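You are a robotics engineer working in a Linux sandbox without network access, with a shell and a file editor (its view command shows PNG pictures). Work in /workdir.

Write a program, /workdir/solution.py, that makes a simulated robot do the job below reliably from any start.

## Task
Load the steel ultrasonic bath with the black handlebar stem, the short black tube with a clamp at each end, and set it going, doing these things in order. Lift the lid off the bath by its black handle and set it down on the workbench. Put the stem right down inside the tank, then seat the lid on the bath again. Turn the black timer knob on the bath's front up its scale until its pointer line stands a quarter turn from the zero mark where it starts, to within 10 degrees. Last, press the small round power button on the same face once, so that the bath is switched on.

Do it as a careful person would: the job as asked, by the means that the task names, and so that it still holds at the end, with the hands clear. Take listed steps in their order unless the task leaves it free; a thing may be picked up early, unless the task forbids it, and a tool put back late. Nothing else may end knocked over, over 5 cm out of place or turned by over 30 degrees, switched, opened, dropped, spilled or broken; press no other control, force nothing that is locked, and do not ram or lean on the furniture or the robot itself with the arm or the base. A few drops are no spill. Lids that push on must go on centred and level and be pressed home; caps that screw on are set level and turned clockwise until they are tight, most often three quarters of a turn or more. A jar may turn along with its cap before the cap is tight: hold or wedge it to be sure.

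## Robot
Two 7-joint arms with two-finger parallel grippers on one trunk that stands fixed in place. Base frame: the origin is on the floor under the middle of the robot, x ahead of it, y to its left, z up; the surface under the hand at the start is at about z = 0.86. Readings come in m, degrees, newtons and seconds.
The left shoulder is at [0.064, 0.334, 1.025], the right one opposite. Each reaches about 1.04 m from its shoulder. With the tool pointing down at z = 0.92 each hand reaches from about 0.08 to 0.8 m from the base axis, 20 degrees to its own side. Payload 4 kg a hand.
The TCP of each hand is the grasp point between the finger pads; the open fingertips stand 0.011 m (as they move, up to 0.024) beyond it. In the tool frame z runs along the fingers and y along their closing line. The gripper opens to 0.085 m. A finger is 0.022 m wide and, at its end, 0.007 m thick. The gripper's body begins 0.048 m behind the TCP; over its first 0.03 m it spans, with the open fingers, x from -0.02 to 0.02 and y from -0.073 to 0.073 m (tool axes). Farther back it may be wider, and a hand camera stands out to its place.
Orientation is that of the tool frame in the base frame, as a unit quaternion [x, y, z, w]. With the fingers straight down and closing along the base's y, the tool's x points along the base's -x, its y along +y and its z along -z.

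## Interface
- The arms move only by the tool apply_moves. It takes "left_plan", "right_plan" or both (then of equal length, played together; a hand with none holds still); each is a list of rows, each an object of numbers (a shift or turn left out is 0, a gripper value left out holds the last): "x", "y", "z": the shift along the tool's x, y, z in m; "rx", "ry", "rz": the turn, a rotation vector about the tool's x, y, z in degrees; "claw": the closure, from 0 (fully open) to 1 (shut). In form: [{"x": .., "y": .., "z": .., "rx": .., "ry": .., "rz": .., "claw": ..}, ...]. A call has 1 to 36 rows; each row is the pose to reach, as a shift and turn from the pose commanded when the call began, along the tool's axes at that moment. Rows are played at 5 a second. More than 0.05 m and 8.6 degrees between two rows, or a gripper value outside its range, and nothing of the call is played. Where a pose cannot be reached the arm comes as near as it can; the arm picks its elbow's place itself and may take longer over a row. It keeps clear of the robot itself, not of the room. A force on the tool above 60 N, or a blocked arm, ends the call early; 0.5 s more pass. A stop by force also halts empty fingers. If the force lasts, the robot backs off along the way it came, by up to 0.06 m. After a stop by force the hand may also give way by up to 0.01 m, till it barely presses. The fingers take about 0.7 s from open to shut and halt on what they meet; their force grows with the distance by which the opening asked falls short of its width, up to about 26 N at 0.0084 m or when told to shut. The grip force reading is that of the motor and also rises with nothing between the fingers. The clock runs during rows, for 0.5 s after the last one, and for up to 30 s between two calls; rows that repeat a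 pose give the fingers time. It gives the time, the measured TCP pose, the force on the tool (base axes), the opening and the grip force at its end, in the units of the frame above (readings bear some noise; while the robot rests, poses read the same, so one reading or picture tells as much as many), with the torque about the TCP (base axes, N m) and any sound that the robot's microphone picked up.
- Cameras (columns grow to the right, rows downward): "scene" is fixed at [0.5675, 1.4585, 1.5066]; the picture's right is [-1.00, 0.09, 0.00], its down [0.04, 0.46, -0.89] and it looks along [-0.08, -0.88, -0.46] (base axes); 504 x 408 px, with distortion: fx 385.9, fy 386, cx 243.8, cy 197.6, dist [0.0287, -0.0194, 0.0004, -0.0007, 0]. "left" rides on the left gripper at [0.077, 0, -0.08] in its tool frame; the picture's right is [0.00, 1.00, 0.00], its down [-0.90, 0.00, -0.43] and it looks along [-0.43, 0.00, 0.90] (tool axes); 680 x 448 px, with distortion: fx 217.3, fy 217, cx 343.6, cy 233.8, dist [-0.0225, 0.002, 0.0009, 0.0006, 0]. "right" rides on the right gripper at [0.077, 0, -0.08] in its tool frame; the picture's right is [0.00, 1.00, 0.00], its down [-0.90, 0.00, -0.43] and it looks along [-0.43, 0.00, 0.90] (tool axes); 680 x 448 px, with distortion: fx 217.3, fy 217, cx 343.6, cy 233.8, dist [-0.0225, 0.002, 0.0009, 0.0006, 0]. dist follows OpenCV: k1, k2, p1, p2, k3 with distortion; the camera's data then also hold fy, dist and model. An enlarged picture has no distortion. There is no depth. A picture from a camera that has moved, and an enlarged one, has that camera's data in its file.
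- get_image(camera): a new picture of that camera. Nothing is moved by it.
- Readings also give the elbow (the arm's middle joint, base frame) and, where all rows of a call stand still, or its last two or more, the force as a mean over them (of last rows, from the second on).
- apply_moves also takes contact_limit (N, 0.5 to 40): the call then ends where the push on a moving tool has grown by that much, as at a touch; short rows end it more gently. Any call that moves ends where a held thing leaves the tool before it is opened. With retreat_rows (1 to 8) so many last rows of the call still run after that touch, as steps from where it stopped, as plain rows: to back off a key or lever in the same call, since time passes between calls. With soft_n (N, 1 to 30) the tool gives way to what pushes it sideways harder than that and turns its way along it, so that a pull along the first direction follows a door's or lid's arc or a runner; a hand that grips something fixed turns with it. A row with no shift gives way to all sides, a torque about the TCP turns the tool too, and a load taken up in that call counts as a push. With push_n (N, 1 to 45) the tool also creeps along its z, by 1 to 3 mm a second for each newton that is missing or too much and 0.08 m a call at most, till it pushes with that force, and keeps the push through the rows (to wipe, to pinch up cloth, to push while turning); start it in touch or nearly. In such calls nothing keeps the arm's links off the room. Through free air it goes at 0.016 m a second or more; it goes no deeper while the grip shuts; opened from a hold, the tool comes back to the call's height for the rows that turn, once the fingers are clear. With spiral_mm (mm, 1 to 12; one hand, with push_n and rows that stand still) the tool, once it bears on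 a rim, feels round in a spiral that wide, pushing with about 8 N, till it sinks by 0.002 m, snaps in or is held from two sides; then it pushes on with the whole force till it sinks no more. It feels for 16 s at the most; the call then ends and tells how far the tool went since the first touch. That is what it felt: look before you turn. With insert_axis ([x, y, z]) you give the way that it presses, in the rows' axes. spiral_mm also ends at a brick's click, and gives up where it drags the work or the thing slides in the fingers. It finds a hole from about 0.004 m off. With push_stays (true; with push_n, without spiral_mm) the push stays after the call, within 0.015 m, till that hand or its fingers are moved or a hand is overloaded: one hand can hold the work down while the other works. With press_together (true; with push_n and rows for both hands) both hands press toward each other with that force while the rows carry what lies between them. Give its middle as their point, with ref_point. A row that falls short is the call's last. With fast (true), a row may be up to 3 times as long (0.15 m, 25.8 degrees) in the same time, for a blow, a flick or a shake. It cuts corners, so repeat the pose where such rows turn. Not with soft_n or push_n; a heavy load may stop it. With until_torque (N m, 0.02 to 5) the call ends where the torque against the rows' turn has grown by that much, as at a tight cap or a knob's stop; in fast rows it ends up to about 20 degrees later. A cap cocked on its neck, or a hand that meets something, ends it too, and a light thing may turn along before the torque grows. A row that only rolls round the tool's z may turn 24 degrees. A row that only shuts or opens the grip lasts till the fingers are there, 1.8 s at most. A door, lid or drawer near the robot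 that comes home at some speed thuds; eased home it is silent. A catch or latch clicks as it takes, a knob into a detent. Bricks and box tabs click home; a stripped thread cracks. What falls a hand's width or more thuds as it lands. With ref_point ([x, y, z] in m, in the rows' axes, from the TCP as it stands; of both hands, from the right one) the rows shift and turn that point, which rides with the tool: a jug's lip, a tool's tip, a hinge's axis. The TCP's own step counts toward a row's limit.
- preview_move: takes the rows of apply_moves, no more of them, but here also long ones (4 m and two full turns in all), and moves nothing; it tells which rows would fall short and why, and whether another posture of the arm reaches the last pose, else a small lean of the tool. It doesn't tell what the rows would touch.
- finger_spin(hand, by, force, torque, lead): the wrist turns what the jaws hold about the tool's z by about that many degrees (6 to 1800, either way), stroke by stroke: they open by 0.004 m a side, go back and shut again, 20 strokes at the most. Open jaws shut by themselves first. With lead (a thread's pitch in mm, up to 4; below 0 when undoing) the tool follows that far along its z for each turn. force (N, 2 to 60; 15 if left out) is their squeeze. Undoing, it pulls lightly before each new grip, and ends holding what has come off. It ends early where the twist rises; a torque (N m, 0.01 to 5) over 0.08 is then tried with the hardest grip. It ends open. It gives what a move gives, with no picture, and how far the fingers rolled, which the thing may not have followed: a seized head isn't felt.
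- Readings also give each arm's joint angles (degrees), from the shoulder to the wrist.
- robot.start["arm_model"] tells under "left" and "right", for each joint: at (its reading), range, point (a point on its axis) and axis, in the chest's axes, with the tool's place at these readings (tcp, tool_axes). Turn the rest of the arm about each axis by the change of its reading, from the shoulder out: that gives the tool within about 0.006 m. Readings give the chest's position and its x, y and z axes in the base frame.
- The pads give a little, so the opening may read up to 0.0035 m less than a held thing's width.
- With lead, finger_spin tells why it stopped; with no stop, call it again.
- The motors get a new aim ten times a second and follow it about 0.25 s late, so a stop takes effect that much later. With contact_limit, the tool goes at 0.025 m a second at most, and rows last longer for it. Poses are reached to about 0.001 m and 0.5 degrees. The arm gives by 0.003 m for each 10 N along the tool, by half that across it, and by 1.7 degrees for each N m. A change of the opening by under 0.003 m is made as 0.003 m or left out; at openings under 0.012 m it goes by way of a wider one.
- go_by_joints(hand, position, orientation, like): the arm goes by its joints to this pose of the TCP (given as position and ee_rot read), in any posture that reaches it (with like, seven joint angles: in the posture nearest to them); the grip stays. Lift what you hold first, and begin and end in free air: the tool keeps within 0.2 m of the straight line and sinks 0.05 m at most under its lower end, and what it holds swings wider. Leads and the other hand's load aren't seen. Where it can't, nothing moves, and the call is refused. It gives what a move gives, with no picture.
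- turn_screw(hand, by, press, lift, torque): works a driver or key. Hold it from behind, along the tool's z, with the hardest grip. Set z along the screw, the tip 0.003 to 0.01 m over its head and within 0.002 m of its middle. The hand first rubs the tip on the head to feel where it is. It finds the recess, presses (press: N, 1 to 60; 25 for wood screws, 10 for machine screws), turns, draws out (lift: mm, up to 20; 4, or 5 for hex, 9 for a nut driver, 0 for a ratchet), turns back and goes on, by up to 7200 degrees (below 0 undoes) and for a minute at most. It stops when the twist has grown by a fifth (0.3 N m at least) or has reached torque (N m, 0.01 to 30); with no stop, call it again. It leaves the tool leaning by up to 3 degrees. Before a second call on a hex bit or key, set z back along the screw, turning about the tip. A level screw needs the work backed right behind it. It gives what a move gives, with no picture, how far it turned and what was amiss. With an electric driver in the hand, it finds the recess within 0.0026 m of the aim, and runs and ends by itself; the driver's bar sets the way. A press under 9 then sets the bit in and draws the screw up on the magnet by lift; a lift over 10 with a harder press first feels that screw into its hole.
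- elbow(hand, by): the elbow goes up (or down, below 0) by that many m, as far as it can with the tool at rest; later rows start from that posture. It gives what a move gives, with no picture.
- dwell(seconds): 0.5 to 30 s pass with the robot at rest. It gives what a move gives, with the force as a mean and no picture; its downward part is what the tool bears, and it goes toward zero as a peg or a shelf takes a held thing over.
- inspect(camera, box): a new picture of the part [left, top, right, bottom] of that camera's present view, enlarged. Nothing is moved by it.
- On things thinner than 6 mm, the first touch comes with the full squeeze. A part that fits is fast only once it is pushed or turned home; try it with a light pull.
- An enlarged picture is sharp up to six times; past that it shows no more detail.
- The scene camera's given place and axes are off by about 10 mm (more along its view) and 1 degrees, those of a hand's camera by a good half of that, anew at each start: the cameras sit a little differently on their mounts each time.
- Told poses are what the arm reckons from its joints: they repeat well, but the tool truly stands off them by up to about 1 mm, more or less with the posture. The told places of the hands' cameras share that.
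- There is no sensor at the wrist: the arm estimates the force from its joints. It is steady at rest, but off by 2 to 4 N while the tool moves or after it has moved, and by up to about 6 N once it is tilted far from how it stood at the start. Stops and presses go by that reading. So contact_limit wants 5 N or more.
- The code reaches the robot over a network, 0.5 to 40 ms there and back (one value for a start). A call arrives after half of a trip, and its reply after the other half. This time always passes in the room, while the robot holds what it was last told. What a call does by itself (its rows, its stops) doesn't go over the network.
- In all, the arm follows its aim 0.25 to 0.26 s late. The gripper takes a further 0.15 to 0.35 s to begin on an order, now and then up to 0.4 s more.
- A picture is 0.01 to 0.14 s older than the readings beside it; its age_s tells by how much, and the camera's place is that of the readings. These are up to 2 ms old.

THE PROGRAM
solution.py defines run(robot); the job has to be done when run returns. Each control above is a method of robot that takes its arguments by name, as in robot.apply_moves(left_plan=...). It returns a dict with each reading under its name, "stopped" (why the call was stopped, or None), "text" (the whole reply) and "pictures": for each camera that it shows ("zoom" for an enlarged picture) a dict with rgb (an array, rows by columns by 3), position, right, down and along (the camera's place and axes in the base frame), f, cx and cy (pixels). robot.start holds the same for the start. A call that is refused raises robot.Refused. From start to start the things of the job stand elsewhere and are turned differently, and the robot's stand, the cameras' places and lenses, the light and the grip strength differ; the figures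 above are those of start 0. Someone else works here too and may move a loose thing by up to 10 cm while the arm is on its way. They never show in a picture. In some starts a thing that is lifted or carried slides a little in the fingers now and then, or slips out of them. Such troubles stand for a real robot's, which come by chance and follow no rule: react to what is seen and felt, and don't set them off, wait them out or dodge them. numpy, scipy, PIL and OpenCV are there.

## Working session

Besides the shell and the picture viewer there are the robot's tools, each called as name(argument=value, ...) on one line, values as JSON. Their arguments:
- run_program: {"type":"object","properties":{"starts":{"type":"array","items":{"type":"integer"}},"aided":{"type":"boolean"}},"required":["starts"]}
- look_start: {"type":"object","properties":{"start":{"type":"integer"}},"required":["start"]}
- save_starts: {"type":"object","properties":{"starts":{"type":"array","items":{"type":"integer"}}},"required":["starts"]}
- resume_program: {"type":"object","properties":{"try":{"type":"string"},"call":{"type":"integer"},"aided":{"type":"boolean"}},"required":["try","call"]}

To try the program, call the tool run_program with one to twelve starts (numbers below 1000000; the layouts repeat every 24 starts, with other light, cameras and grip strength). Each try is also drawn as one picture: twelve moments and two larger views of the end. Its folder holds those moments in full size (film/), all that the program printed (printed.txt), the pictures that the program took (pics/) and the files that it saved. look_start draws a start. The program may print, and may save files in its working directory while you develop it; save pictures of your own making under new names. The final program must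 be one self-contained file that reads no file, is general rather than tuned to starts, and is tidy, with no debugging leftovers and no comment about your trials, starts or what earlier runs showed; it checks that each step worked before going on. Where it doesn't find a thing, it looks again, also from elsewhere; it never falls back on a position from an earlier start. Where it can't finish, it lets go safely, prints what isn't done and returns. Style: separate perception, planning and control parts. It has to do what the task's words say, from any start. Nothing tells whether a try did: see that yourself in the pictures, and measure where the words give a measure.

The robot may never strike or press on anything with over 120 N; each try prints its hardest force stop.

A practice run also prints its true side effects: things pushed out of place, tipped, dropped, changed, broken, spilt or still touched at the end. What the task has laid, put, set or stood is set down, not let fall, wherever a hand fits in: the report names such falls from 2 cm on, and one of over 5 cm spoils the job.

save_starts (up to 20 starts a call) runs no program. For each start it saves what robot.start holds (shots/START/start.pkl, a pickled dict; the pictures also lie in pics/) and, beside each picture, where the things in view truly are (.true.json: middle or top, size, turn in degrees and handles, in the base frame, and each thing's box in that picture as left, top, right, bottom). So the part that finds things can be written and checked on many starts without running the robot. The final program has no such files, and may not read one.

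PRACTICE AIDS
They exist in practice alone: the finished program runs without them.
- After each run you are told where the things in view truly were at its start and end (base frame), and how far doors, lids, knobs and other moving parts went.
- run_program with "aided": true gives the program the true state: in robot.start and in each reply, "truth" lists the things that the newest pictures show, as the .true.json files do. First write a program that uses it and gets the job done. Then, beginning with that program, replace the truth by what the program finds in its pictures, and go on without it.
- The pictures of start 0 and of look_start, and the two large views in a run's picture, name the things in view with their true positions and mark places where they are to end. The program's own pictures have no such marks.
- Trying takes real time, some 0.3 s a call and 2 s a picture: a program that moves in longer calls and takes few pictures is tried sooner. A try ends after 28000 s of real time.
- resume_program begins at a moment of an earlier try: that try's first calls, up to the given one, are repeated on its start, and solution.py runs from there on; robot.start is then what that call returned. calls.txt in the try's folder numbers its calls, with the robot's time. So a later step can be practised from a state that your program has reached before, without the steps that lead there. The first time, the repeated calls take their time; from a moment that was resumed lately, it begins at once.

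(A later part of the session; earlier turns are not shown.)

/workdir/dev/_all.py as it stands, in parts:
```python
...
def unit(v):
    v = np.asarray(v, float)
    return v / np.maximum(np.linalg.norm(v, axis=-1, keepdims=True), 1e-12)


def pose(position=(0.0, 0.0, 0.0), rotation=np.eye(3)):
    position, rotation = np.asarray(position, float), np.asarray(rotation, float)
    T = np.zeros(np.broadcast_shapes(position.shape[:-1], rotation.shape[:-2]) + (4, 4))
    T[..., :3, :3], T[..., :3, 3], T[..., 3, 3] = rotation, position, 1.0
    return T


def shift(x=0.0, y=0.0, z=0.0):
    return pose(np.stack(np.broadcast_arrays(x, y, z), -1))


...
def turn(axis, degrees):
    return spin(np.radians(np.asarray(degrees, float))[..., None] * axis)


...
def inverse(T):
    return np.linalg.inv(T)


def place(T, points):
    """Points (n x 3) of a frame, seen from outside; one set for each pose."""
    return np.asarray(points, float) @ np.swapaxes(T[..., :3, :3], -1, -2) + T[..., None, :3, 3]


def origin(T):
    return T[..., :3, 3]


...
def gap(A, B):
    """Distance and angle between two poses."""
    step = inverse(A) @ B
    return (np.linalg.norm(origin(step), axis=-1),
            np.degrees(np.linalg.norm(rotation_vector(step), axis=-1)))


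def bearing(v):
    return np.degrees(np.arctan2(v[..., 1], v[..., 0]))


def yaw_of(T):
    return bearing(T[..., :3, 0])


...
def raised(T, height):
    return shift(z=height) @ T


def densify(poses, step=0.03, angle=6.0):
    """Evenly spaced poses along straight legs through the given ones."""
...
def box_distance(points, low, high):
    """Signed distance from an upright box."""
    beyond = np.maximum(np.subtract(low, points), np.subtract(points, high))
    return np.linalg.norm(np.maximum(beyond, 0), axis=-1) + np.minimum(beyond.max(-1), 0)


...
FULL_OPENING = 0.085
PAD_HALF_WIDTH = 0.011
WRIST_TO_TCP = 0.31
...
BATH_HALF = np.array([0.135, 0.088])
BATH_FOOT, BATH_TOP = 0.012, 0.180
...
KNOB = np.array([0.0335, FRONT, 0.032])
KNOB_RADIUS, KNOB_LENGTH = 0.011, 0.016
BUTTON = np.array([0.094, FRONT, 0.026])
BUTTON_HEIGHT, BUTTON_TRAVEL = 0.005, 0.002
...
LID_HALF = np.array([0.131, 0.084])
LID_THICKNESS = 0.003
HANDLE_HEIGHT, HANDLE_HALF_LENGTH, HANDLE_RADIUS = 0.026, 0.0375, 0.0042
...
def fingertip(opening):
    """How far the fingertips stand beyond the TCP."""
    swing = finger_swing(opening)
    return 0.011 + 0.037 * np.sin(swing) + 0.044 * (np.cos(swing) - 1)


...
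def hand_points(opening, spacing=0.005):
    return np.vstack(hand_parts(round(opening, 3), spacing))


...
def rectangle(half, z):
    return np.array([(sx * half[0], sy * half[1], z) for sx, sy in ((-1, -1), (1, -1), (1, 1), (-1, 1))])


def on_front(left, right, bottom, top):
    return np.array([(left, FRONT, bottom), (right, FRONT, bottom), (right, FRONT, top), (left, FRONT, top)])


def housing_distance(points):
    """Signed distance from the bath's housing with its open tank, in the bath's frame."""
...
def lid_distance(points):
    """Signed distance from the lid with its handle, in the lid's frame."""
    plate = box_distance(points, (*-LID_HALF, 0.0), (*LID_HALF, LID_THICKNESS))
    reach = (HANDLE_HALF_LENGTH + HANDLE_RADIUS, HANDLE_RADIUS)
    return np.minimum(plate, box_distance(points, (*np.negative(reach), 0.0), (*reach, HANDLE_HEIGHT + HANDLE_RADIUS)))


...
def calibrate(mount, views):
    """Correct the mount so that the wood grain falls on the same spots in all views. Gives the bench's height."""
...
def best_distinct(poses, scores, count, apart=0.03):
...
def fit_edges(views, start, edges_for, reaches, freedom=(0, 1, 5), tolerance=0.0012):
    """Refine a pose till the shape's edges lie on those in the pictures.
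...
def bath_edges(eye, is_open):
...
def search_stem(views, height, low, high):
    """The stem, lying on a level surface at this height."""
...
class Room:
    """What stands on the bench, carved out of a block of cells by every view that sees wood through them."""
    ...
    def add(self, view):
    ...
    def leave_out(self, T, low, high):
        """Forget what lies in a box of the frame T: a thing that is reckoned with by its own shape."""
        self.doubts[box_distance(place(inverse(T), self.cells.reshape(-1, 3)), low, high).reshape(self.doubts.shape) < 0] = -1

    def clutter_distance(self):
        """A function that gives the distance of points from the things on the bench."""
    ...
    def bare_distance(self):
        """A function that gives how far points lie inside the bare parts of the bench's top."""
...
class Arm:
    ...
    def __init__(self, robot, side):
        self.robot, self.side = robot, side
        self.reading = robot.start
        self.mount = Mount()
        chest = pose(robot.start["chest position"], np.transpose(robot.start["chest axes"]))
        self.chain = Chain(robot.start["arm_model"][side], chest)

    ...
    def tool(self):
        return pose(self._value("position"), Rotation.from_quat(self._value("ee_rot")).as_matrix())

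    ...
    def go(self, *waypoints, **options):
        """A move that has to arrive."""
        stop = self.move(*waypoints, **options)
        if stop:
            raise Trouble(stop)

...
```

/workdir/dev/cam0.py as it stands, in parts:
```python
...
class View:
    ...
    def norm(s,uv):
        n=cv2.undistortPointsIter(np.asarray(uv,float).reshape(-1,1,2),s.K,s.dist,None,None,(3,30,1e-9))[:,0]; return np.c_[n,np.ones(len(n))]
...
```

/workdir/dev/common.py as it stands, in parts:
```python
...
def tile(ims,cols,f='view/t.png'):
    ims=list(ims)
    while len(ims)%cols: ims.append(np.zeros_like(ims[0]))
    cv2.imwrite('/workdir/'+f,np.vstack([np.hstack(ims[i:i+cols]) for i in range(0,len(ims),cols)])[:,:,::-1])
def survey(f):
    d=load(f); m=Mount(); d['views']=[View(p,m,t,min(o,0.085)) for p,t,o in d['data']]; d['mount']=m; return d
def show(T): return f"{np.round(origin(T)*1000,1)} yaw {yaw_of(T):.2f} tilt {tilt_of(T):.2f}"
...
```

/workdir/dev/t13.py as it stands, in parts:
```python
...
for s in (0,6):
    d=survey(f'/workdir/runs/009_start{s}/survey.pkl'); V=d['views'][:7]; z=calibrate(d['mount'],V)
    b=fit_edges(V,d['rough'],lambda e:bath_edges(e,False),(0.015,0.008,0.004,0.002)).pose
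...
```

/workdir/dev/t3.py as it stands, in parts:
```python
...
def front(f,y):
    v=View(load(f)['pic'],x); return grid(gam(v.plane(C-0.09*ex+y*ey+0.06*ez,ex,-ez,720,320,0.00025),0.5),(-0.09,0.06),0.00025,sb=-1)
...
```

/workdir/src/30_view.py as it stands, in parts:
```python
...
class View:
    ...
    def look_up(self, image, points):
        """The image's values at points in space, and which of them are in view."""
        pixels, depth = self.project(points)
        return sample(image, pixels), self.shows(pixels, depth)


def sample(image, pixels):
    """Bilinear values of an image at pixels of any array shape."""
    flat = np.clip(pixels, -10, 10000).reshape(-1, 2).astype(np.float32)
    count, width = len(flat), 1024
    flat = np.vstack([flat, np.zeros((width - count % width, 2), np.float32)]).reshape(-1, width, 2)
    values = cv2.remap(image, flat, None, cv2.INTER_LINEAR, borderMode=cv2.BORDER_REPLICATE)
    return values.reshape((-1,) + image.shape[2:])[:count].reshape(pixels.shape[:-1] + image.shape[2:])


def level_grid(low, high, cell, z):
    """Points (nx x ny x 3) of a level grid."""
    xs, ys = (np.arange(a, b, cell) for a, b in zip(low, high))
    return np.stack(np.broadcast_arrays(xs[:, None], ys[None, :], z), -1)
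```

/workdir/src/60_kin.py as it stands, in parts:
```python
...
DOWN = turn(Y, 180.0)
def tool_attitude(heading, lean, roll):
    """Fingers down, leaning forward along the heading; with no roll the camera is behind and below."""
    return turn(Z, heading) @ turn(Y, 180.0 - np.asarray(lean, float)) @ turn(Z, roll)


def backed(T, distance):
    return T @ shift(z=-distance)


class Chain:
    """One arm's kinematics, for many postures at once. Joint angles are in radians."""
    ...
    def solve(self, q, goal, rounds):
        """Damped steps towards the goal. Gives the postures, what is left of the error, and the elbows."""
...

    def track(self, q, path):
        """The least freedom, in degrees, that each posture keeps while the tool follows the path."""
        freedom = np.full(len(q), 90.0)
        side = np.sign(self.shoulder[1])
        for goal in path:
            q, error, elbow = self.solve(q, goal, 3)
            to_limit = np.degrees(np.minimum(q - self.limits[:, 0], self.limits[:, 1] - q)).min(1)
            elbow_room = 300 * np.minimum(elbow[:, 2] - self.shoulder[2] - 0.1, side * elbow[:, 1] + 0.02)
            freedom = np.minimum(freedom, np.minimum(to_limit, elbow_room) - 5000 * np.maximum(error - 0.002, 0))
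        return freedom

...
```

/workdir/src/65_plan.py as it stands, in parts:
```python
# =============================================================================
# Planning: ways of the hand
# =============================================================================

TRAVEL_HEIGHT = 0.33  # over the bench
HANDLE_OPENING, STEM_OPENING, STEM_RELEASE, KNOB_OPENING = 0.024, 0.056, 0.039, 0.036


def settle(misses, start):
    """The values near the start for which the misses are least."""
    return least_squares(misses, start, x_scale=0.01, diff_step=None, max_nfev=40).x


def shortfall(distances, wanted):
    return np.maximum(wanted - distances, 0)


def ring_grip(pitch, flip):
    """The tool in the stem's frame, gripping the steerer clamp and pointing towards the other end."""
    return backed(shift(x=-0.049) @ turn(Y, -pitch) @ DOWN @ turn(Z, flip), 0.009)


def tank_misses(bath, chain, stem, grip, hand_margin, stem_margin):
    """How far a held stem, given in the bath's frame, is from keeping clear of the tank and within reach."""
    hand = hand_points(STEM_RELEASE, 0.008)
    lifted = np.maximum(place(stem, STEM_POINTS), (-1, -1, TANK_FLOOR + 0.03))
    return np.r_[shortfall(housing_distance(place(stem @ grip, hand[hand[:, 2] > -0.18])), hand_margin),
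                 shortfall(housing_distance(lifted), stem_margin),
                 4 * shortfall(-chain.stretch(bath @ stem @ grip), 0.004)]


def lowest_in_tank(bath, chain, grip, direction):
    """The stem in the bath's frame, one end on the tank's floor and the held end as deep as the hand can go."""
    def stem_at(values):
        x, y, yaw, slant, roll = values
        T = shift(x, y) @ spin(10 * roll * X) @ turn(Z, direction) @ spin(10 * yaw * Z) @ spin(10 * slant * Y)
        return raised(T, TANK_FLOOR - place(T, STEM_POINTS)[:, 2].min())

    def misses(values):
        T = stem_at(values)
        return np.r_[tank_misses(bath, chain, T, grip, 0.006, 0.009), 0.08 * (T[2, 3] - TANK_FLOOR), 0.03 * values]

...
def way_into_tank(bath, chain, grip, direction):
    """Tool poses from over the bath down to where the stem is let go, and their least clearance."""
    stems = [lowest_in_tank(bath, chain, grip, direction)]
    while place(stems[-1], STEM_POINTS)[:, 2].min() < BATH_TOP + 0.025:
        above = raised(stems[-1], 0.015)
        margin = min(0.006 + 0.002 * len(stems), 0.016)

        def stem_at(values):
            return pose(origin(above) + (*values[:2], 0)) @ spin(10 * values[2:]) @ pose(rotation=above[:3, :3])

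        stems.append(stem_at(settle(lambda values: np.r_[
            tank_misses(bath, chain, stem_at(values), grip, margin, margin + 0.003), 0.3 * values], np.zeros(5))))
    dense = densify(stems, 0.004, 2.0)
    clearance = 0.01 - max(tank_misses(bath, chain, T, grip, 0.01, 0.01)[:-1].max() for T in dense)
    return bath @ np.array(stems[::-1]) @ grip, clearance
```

```bash
cd /workdir && python3 - <<'E'
s=open('src/60_kin.py').read()
a=s.index('    def track'); 
s=s[:a]+'''    def track(self, q, path, distance):
        """The least freedom, in degrees, that each posture keeps while the tool follows the path.

        It is bounded by the joints' limits, the elbow's room and the forearm's distance from things.
        """
        freedom = np.full(len(q), 90.0)
        side = np.sign(self.shoulder[1])
        for goal in path:
            q, error, elbow = self.solve(q, goal, 3)
            to_limit = np.degrees(np.minimum(q - self.limits[:, 0], self.limits[:, 1] - q)).min(1)
            forearm = np.linspace(origin(backed(goal, WRIST_TO_TCP)), elbow, 6)
            room = 300 * np.min([elbow[:, 2] - self.shoulder[2] - 0.1, side * elbow[:, 1] + 0.02,
                                 distance(forearm).min(0) - 0.04], axis=0)
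            freedom = np.minimum(freedom, np.minimum(to_limit, room) - 5000 * np.maximum(error - 0.002, 0))
        return freedom

    def postures_for(self, waypoints, present, distance):
        """Postures in which the arm can begin a path, each with its merit, the best first."""
        path = densify(waypoints, 0.04, 10.0)
        wrist = origin(backed(path[0], WRIST_TO_TCP))
        towards = np.sign(self.axes[0, 2]) * np.radians(bearing(wrist - self.shoulder))
        seeds = [(towards + swivel, 0.5, swivel, 1.3, forearm, bend, roll)
                 for swivel, (forearm, bend), roll in product(
                     (0, -0.5, 0.5, -1.1, 1.1), ((0, 1.1), (-2, -0.8), (2, -0.8)), (-2, 0, 2))]
        q, error, _ = self.solve(np.vstack([present, seeds]), path[0], 25)
        q = q[error < 0.002]
        if not len(q):
            return []
        freedom = self.track(q, path, distance)
        merit = (np.minimum(freedom, 20) - 0.02 * np.degrees(np.abs(q - present)).max(1)
                 - 0.03 * np.degrees(np.abs(q[:, 2]) + np.abs(q[:, 4])))
        postures = []
        for i in np.argsort(-merit):
            if freedom[i] > 1 and all(np.abs(q[i] - other).max() > 0.3 for other, _ in postures):
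                postures.append((q[i], float(merit[i])))
        return postures

    def stretch(self, T):
        """By how much the wrist of each tool pose lies beyond the arm's comfortable reach."""
        return np.linalg.norm(origin(backed(T, WRIST_TO_TCP)) - self.shoulder, axis=-1) - self.LONGEST_STRETCH

    def within_reach(self, T):
        """The tool pose, drawn towards the shoulder on its level as far as the reach needs."""
        wrist = origin(backed(T, WRIST_TO_TCP)) - self.shoulder
        allowed = np.sqrt(max((self.LONGEST_STRETCH - 0.005) ** 2 - wrist[2] ** 2, 0.01))
        return pose(-max(np.hypot(*wrist[:2]) - allowed, 0) * unit(wrist * (1, 1, 0))) @ T


'''
open('src/60_kin.py','w').write(s)

s=open('src/65_plan.py').read()
a=s.index('def ring_grip')
tank=s[s.index('def tank_misses'):]
head='''# =============================================================================
# Planning: ways of the hand
# =============================================================================

TRAVEL_HEIGHT = 0.33  # over the bench
HANDLE_OPENING, STEM_OPENING, STEM_RELEASE, KNOB_OPENING = 0.024, 0.056, 0.037, 0.036

# A way begins at travelling height. Its merit counts in degrees of joint freedom.
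Way = namedtuple("Way", "waypoints merit detail")


class World:
    """What is known of the bench and of the things on it."""

    CLUTTER_DOUBT = 0.008

    def __init__(self, room, bath):
        self.room, self.bench, self.bath = room, room.bench, bath
        self.lid, self.stem = raised(bath, BATH_TOP), None
        self.renew_clutter()

    def renew_clutter(self):
        self.room.leave_out(self.bath, (*-BATH_HALF - 0.03, -1), (*BATH_HALF + 0.03, 1))
        if self.stem is not None:
            self.room.leave_out(self.stem, (-0.085, -0.028, -1), (0.085, 0.028, 0.07))
        self.clutter = self.room.clutter_distance()

    def distance(self, points):
        """From the bench, the bath and everything else that stays where it is."""
        return np.min([points[..., 2] - self.bench, housing_distance(place(inverse(self.bath), points)),
                       self.clutter(points) - self.CLUTTER_DOUBT], axis=0)

    def clearance(self, poses, points):
        """The least distance of the points from those things, for each pose."""
        return self.distance(place(np.asarray(poses), points)).min(-1)

    def at_travel_height(self, T):
        return raised(T, max(self.bench + TRAVEL_HEIGHT - T[2, 3], 0.0))


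def choose(chain, world, present, ways, most=12):
    """The most promising of the ways that the arm can follow, each with a posture, the best first."""
    options = []
    for way in sorted(ways, key=lambda way: -way.merit)[:4 * most]:
        postures = chain.postures_for(way.waypoints, present, world.distance)
        options += [(way.merit + merit, way, posture) for posture, merit in postures[:2]]
        if len(options) >= most:
            break
    return [option[1:] for option in sorted(options, key=lambda option: -option[0])]


def settle(misses, start):
    """The values near the start for which the misses are least."""
    return least_squares(misses, start, x_scale=0.01, max_nfev=40).x


def shortfall(distances, wanted):
    return np.maximum(wanted - distances, 0)


def ways_to_view(chain, world, lens, present, eyes, targets):
    """Tool poses that put the camera at one of the eyes, with all targets in its picture."""
    heading = bearing(targets.mean(0) - chain.shoulder)
    attitudes = np.array([tool_attitude(heading, lean, roll)
                          for lean, roll in product((0, 15, 30, 45), range(0, 360, 20))])
    ways = []
    for rank, eye in enumerate(eyes):
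        tools = pose(eye - place(attitudes, [lens.in_tool])[:, 0]) @ attitudes
        off_centre = lens.off_centre(tools, targets)
        fit = (off_centre < 1) & (chain.stretch(tools) < -0.005)
        for T, off in zip(tools[fit], off_centre[fit]):
            waypoints = [chain.within_reach(world.at_travel_height(T)), T]
            if world.clearance(densify(waypoints), hand_points(FULL_OPENING, 0.012)).min() > 0.02:
                ways.append(Way(waypoints, -10 * off - 0.03 * gap(present, T)[1] - 3 * rank, None))
    return ways


# ----------------------------------------------------------------------------- the lid

LID_POINTS = level_grid(-LID_HALF, LID_HALF + 0.001, LID_HALF[1] / 4, 0.0).reshape(-1, 3) * (1.04, 1, 1)


@lru_cache(maxsize=None)
def handle_grips():
    """Tool poses in the lid's frame that pinch its handle, as deep as the plate lets the fingers go."""
    fingers = np.vstack([hand_points(opening) for opening in (HANDLE_OPENING, 0.016, 0.008)])
    grips = []
    for across, lengthwise, flip in product((0, -10, 10, -20, 20, -28, 28, -36, 36), (0, -10, 10, -20, 20), (0, 180)):
        T = shift(z=HANDLE_HEIGHT) @ turn(X, across) @ turn(Y, lengthwise) @ DOWN @ turn(Z, flip)
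        grips.append(backed(T, (place(T, fingers)[:, 2].min() - LID_THICKNESS - 0.0025) / T[2, 2]))
    return np.array(grips)


def parking_places(world, count=6):
    """Poses for the lid on bare parts of the bench, well away from the stem and near the bath."""
    spots = level_grid(world.room.low, world.room.high, 0.015, world.bench).reshape(-1, 3)
    bare = world.room.bare_distance()
    spots = spots[bare(spots) > LID_HALF[1]]
    turns = np.arange(-90, 90, 10.0)
    places = (pose(spots)[:, None] @ turn(Z, yaw_of(world.bath) + turns)).reshape(-1, 4, 4)
    points = place(places, LID_POINTS)
    margin = np.minimum(bare(points), housing_distance(place(inverse(world.bath), points)) - 0.01).min(1)
    from_stem = np.full(len(places), 1.0) if world.stem is None else box_distance(
        place(inverse(world.stem), points), (-0.1, -0.02, -1), (0.075, 0.02, 1)).min(1)
    merit = (np.minimum(margin, 0.04) + 0.3 * np.minimum(from_stem, 0.08) - 0.0001 * np.tile(np.abs(turns), len(spots))
             - 0.03 * np.linalg.norm(origin(places) - origin(world.bath), axis=1))
    usable = (margin > 0.01) & (from_stem > 0.02)
    return best_distinct(places[usable], merit[usable], count, apart=0.05)


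def lid_waypoints(chain, world, source, target, grip):
    """Over the handle, near it, on it; lifted, over the target, near it, on it; back from it."""
    level = max(source[2, 3], target[2, 3]) + 0.03
    if gap(source, target)[0] < 0.03:
        level -= 0.018
    lifted, over = (raised(T, level - T[2, 3]) @ grip for T in (source, target))
    near = backed(source @ grip, 0.05)
    return [chain.within_reach(world.at_travel_height(near)), near, source @ grip, lifted, over,
            raised(target, 0.012) @ grip, target @ grip, backed(target @ grip, 0.05)]


def ways_for_lid(chain, world, source, targets):
    """Ways to carry the lid from the source to one of the targets, of which the first are the better."""
    ways = []
    grips = handle_grips()
    depth = -np.linalg.norm(origin(grips) - (0, 0, HANDLE_HEIGHT), axis=1)
    for rank, target in enumerate(targets):
        reachable = np.all([chain.stretch(raised(T, 0.03) @ grips) < 0 for T in (source, target)], axis=0)
        for i in sorted(np.flatnonzero(reachable), key=lambda i: -depth[i])[:8]:
            waypoints = lid_waypoints(chain, world, source, target, grips[i])
            clearance = world.clearance(densify(waypoints, 0.05, 15), hand_points(HANDLE_OPENING, 0.012)).min()
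            if clearance > 0.002:
                ways.append(Way(waypoints, 1500 * depth[i] - 3 * rank, (grips[i], target)))
    return ways


# ----------------------------------------------------------------------------- the stem

def ring_grip(pitch, flip):
    """The tool in the stem's frame, gripping the steerer clamp and pointing towards the other end."""
    return backed(shift(x=-0.049) @ turn(Y, -pitch) @ DOWN @ turn(Z, flip), 0.009)


def ways_to_stem(chain, world, stem):
    """Over the stem, near it, on it."""
    ways = []
    for pitch, flip, opening in product((25, 15, 35, 5, 45, -5), (0, 180), (STEM_OPENING, STEM_OPENING - 0.012)):
        grip = ring_grip(pitch, flip)
        for near in (backed(stem @ grip, 0.07), raised(stem @ grip, 0.07)):
            waypoints = [chain.within_reach(world.at_travel_height(near)), near, stem @ grip]
            points = place(densify(waypoints, 0.015), hand_points(opening, 0.008))
            clearance = min(world.clutter(points).min() - world.CLUTTER_DOUBT, 0.015,
                            housing_distance(place(inverse(world.bath), points)).min(),
                            lid_distance(place(inverse(world.lid), points)).min())
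            near_robot = shortfall(points[..., 0].min(), 0.12)
            if clearance > -0.005:
                merit = 1500 * clearance - 0.25 * abs(pitch - 22) - 200 * near_robot + 200 * opening
                ways.append(Way(waypoints, merit, (grip, opening)))
    return ways


'''
tank=tank.replace('tank_misses(bath, chain, T, grip, 0.006, 0.009)','tank_misses(bath, chain, T, grip, 0.0045, 0.008)').replace('min(0.006 + 0.002 * len(stems), 0.016)','min(0.0045 + 0.002 * len(stems), 0.016)')
tank+='''def ways_into_tank(chain, world, grip):
    ways = []
    for direction in (0, 180):
        waypoints, clearance = way_into_tank(world.bath, chain, grip, direction)
        if clearance > 0.002:
            gate = chain.within_reach(world.at_travel_height(raised(waypoints[0], 0.03)))
            ways.append(Way([gate, *waypoints], -500 * (waypoints[-1] @ inverse(grip))[2, 3], direction))
    return ways


# ----------------------------------------------------------------------------- the knob and the button

def tip_pose(slope, roll, opening):
    """The tool in a frame on the bath's front, sloping down to it, its foremost fingertip edge at the origin."""
    T = turn(X, -90 - slope) @ turn(Z, 90 + roll)
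    tips = place(T, rectangle((PAD_HALF_WIDTH, opening / 2 + 0.007), fingertip(opening)))
    return pose(-tips[tips[:, 1] > tips[:, 1].max() - 0.002].mean(0)) @ T


def front_clearance(world, tools, opening):
    """Clearance of the hand at the bath's front, but for the fingertips that are meant to be close to it."""
    points = hand_points(opening, 0.008)
    return world.clearance(tools, points[points[:, 2] > -0.5][points[:, 2] < -0.012])


def way_to_front(chain, world, T, opening, up):
    """Down along the bath's front to a pose a little off T, as far out as the things there allow, and its clearance."""
    outward, best = -world.bath[:3, 1], (None, -1.0)
    for out in (0.05, 0.03, 0.015):
        near = pose(min(out, 0.02) * outward + up) @ T
        over = pose(out * outward + up + 0.06 * Z) @ T
        waypoints = [chain.within_reach(world.at_travel_height(over)), over, near]
        clearance = min(front_clearance(world, densify(waypoints, 0.015), opening).min(), 0.02)
        if clearance > best[1]:
            best = waypoints, clearance
    return best


def on_knob(bath, grip, angles):
    """Tool poses on the knob, swung about its axis by these angles, clockwise as seen from the front."""
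    return bath @ pose(KNOB) @ turn(Y, angles) @ grip


def ways_to_knob(chain, world, stroke):
    """Ways down to the knob that end with a stroke of at most this many degrees, the way its sign says."""
    angles = np.arange(-25.0, 35.1, 2.5)
    ways = []
    for slope, roll in ((40, 180), (46, 180), (51, 180), (45, 0), (53, 0), (60, 0)):
        grip = shift(y=-0.004) @ tip_pose(slope, roll, 2 * KNOB_RADIUS)
        clearance = front_clearance(world, on_knob(world.bath, grip, angles), KNOB_OPENING)
        spans = [(min(clearance[a:b + 1].min(), 0.008) * 3000 + 0.5 * min(angles[b] - angles[a], abs(stroke))
                  - 0.05 * abs(angles[a] + angles[b]), a, b) for a, b in combinations(range(len(angles)), 2)
                 if min(10, abs(stroke)) <= angles[b] - angles[a] < abs(stroke) + 2.5]
        merit, a, b = max(spans)
        begin, end = (angles[a], angles[b]) if stroke > 0 else (angles[b], angles[a])
        start = on_knob(world.bath, grip, begin)
        radial = (world.bath @ turn(Y, begin))[:3, 2]
        waypoints, on_the_way = way_to_front(chain, world, start, KNOB_OPENING, 0.025 * radial)
        if min(clearance[a:b + 1].min(), on_the_way) > -0.002:
            ways.append(Way(waypoints + list(on_knob(world.bath, grip, np.linspace(begin, end, 4))),
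                            merit + 1000 * min(on_the_way, 0.01) + 0.02 * roll, (grip, begin, end)))
    return ways


def ways_to_button(chain, world):
    """Ways that end with the shut fingertips on the button."""
    ways = []
    for slope, swing, roll in product((40, 50, 60), range(-30, 31, 10), (180, 0, 135, 225)):
        tip = turn(Y, swing) @ tip_pose(slope, roll, 0.0)
        T = world.bath @ pose(BUTTON - BUTTON_HEIGHT * Y) @ tip
        clearance = min(front_clearance(world, T, 0.0), 0.015)
        ways.append(Way([T], 2000 * clearance - 0.1 * abs(swing) - 0.1 * slope - 3 * (roll % 180 > 0), tip))
    complete = []
    for way in sorted(ways, key=lambda way: -way.merit)[:10]:
        waypoints, clearance = way_to_front(chain, world, way.waypoints[0], 0.0, np.zeros(3))
        if clearance > -0.002:
            complete.append(Way(waypoints + way.waypoints, way.merit + 1000 * min(clearance, 0.015), way.detail))
    return complete


'''
open('src/65_plan.py','w').write(head+tank.replace("points[points[:, 2] > -0.5][points[:, 2] < -0.012]","points[points[:, 2] < -0.012]"))

s=open('src/30_view.py').read()
s=s.replace('''def sample(''','''class Lens:
    """What the camera of the open hand would show from other poses of the tool."""

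    def __init__(self, view, tool):
        self.view, self.tool = view, tool
        self.in_tool = origin(inverse(tool) @ view.camera)
        self.depth_in_picture = cv2.distanceTransform(np.pad(view.clear, 1).astype(np.uint8), cv2.DIST_L2, 3)

    def off_centre(self, tools, targets):
        """From 0, where all targets are in the middle of the picture, to 1 and over, where one is at its rim."""
        inside, seen = self.view.look_up(self.depth_in_picture, place(self.tool @ inverse(tools), targets))
        return 1.1 - (inside * seen).min(-1) / self.depth_in_picture.max()


def sample(''')
open('src/30_view.py','w').write(s)
E
cat > dev/t15.py <<'E'
from common import *
for s in (0,6):
    d=survey(f'/workdir/runs/009_start{s}/survey.pkl'); V=d['views'][:7]; z=calibrate(d['mount'],V)
    b=fit_edges(V,d['rough'],lambda e:bath_edges(e,False),(0.015,0.008,0.004,0.002)).pose
    y=origin(b)[1]; R=Room(z,(0.12,y-0.45),(1.0,y+0.7))
    for v in V: R.add(v)
    W=World(R,b); W.stem=search_stem(V,z,(0.2,y-0.4),(0.8,y+0.6)).pose; W.renew_clutter()
    ch=Chain(d['start']['arm_model'][d['side']],pose(d['start']['chest position'],np.transpose(d['start']['chest axes'])))
    q=np.radians([14,-8,0,82,4,95,0])
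    def rep(name,f,det):
        t=time.time(); ways=f(); t1=time.time(); o=choose(ch,W,q,ways); print(name,len(ways),len(o),round(t1-t,1),round(time.time()-t1,1))
        for w,p in o[:2]: print('   ',round(w.merit,1),np.degrees(p).round(),det(w))
        return o[0][0]
    t=time.time(); P=parking_places(W); print([show(p) for p in P[:3]],time.time()-t)
    w=rep('lid',lambda:ways_for_lid(ch,W,W.lid,P),lambda w:(show(w.detail[0]),show(w.detail[1]))); W.lid=w.detail[1]
    w=rep('stem',lambda:ways_to_stem(ch,W,W.stem),lambda w:(show(w.detail[0]),w.detail[1]))
    rep('tank',lambda:ways_into_tank(ch,W,w.detail[0]),lambda w:w.detail)
    rep('knob',lambda:ways_to_knob(ch,W,45),lambda w:(show(w.detail[0]),w.detail[1:]))
    rep('button',lambda:ways_to_button(ch,W),lambda w:show(w.detail))
    L=Lens(V[0],d['data'][0][1])
    rep('view',lambda:ways_to_view(ch,W,L,d['data'][0][1],place(b,[(0.02,-0.088-a,h) for a,h in((0.16,0.17),(0.18,0.24),(0.2,0.32))]),place(b,on_front(-0.09,0.11,0.01,0.06))),lambda w:show(w.waypoints[-1]))
E
python3 dev/t15.py
```

```text
['[615.  -69.6 860.1] yaw -122.87 tilt 0.00', '[645.  -24.6 860.1] yaw -142.87 tilt 0.00', '[570.  -39.6 860.1] yaw -142.87 tilt 0.00'] 5.3717193603515625
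lid 35 12 0.5 1.0
    -14.1 [ 12.  40.   3.  25.  12. 100.  51.] ('[-0.  -3.2 34.9] yaw 180.00 tilt 160.00', '[615.  -69.6 860.1] yaw -122.87 tilt 0.00')
    -14.1 [ 17.  40.  23.  25.  -4. 100.  55.] ('[-0.  -3.2 34.9] yaw 180.00 tilt 160.00', '[615.  -69.6 860.1] yaw -122.87 tilt 0.00')
stem 48 12 0.5 0.4
    32.0 [ 61.  -4.  -2.  86.  15.  97. -86.] ('[-51.3   0.    8.7] yaw 0.00 tilt 165.00', 0.056)
    32.0 [ 42.  -4. -19.  85.  14.  97. -84.] ('[-51.3   0.    8.7] yaw 0.00 tilt 165.00', 0.056)
tank 2 4 0.8 0.3
    -485.4 [   3.   40.    0.   24.   -7.   92. -126.] 0
    -485.4 [  -1.   41.  -20.   24.   10.   92. -130.] 0
knob 6 12 0.2 1.0
    59.8 [ 40.  32.   8.  53.  41.  96. -52.] ('[  0.  -27.8  11.9] yaw 90.00 tilt 141.00', (np.float64(-25.0), np.float64(20.0)))
    59.8 [ 49.  33.  28.  53.  30.  92. -47.] ('[  0.  -27.8  11.9] yaw 90.00 tilt 141.00', (np.float64(-25.0), np.float64(20.0)))
button 10 12 0.3 0.6
    37.0 [ 30.  26.  -0.  65.  48.  92. -52.] [ -5.7 -24.    9.9] yaw 112.76 tilt 131.56
    36.7 [ 29.  21.   1.  70.  43.  85. -56.] [ -3.9 -24.   10.8] yaw 106.01 tilt 136.04
view 57 12 0.1 0.4
    -7.6 [ 16.   8.   1.  88.   7.  40. 129.] [ 635.7 -199.  1015. ] yaw 138.44 tilt 135.00
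    -7.5 [ 19.   6.   1.  90.  10.  40. 126.] [ 619.  -188.1 1085. ] yaw 138.44 tilt 135.00
['[690.  592.2 859.9] yaw -149.08 tilt 0.00', '[570.  592.2 859.9] yaw -19.08 tilt 0.00', '[510.  607.2 859.9] yaw -19.08 tilt 0.00'] 0.15870046615600586
lid 24 12 0.2 0.7
    -17.1 [ 7. 40.  2. 25.  4. 96. 75.] ('[-0.  -3.2 34.9] yaw 0.00 tilt 160.00', '[570.  592.2 859.9] yaw -19.08 tilt 0.00')
    -17.1 [   6.   40.    1.   24.    5.   96. -105.] ('[-0.  -3.2 34.9] yaw 180.00 tilt 160.00', '[570.  592.2 859.9] yaw -19.08 tilt 0.00')
stem 48 12 0.5 0.4
    33.0 [-39.  -3.   3.  89. -21.  80.  57.] ('[-52.8   0.    8.2] yaw 0.00 tilt 155.00', 0.056)
    33.0 [-45.  -5.   2.  90. -22.  82.  61.] ('[-52.8   0.    8.2] yaw 0.00 tilt 155.00', 0.056)
tank 2 4 0.6 0.2
    -484.0 [  0.  39.   7.  25.  -7. 102.  79.] 0
    -484.0 [ -5.  40. -15.  24.  10. 102.  75.] 0
knob 3 6 0.2 0.4
    40.1 [ 28.  12.   4.  80.  30.  62. -41.] ('[  0.  -27.8  11.9] yaw 90.00 tilt 141.00', (np.float64(7.5), np.float64(17.5)))
    40.1 [ 42.  12.  22.  81.  24.  60. -37.] ('[  0.  -27.8  11.9] yaw 90.00 tilt 141.00', (np.float64(7.5), np.float64(17.5)))
button 10 12 0.3 0.6
    40.0 [ 28.  11.  -3.  81.  30.  60. -50.] [  0.  -24.   11.5] yaw 90.00 tilt 140.00
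    40.0 [ 43.  11.  16.  81.  25.  58. -47.] [  0.  -24.   11.5] yaw 90.00 tilt 140.00
view 41 12 0.3 0.3
    -10.2 [ 12.   1.  -1.  96.   7.  39. 150.] [ 587.7  235.8 1092. ] yaw -158.91 tilt 135.00
    -10.2 [ 31.   0.  19.  96.   7.  39. 150.] [ 587.7  235.8 1092. ] yaw -158.91 tilt 135.00
```

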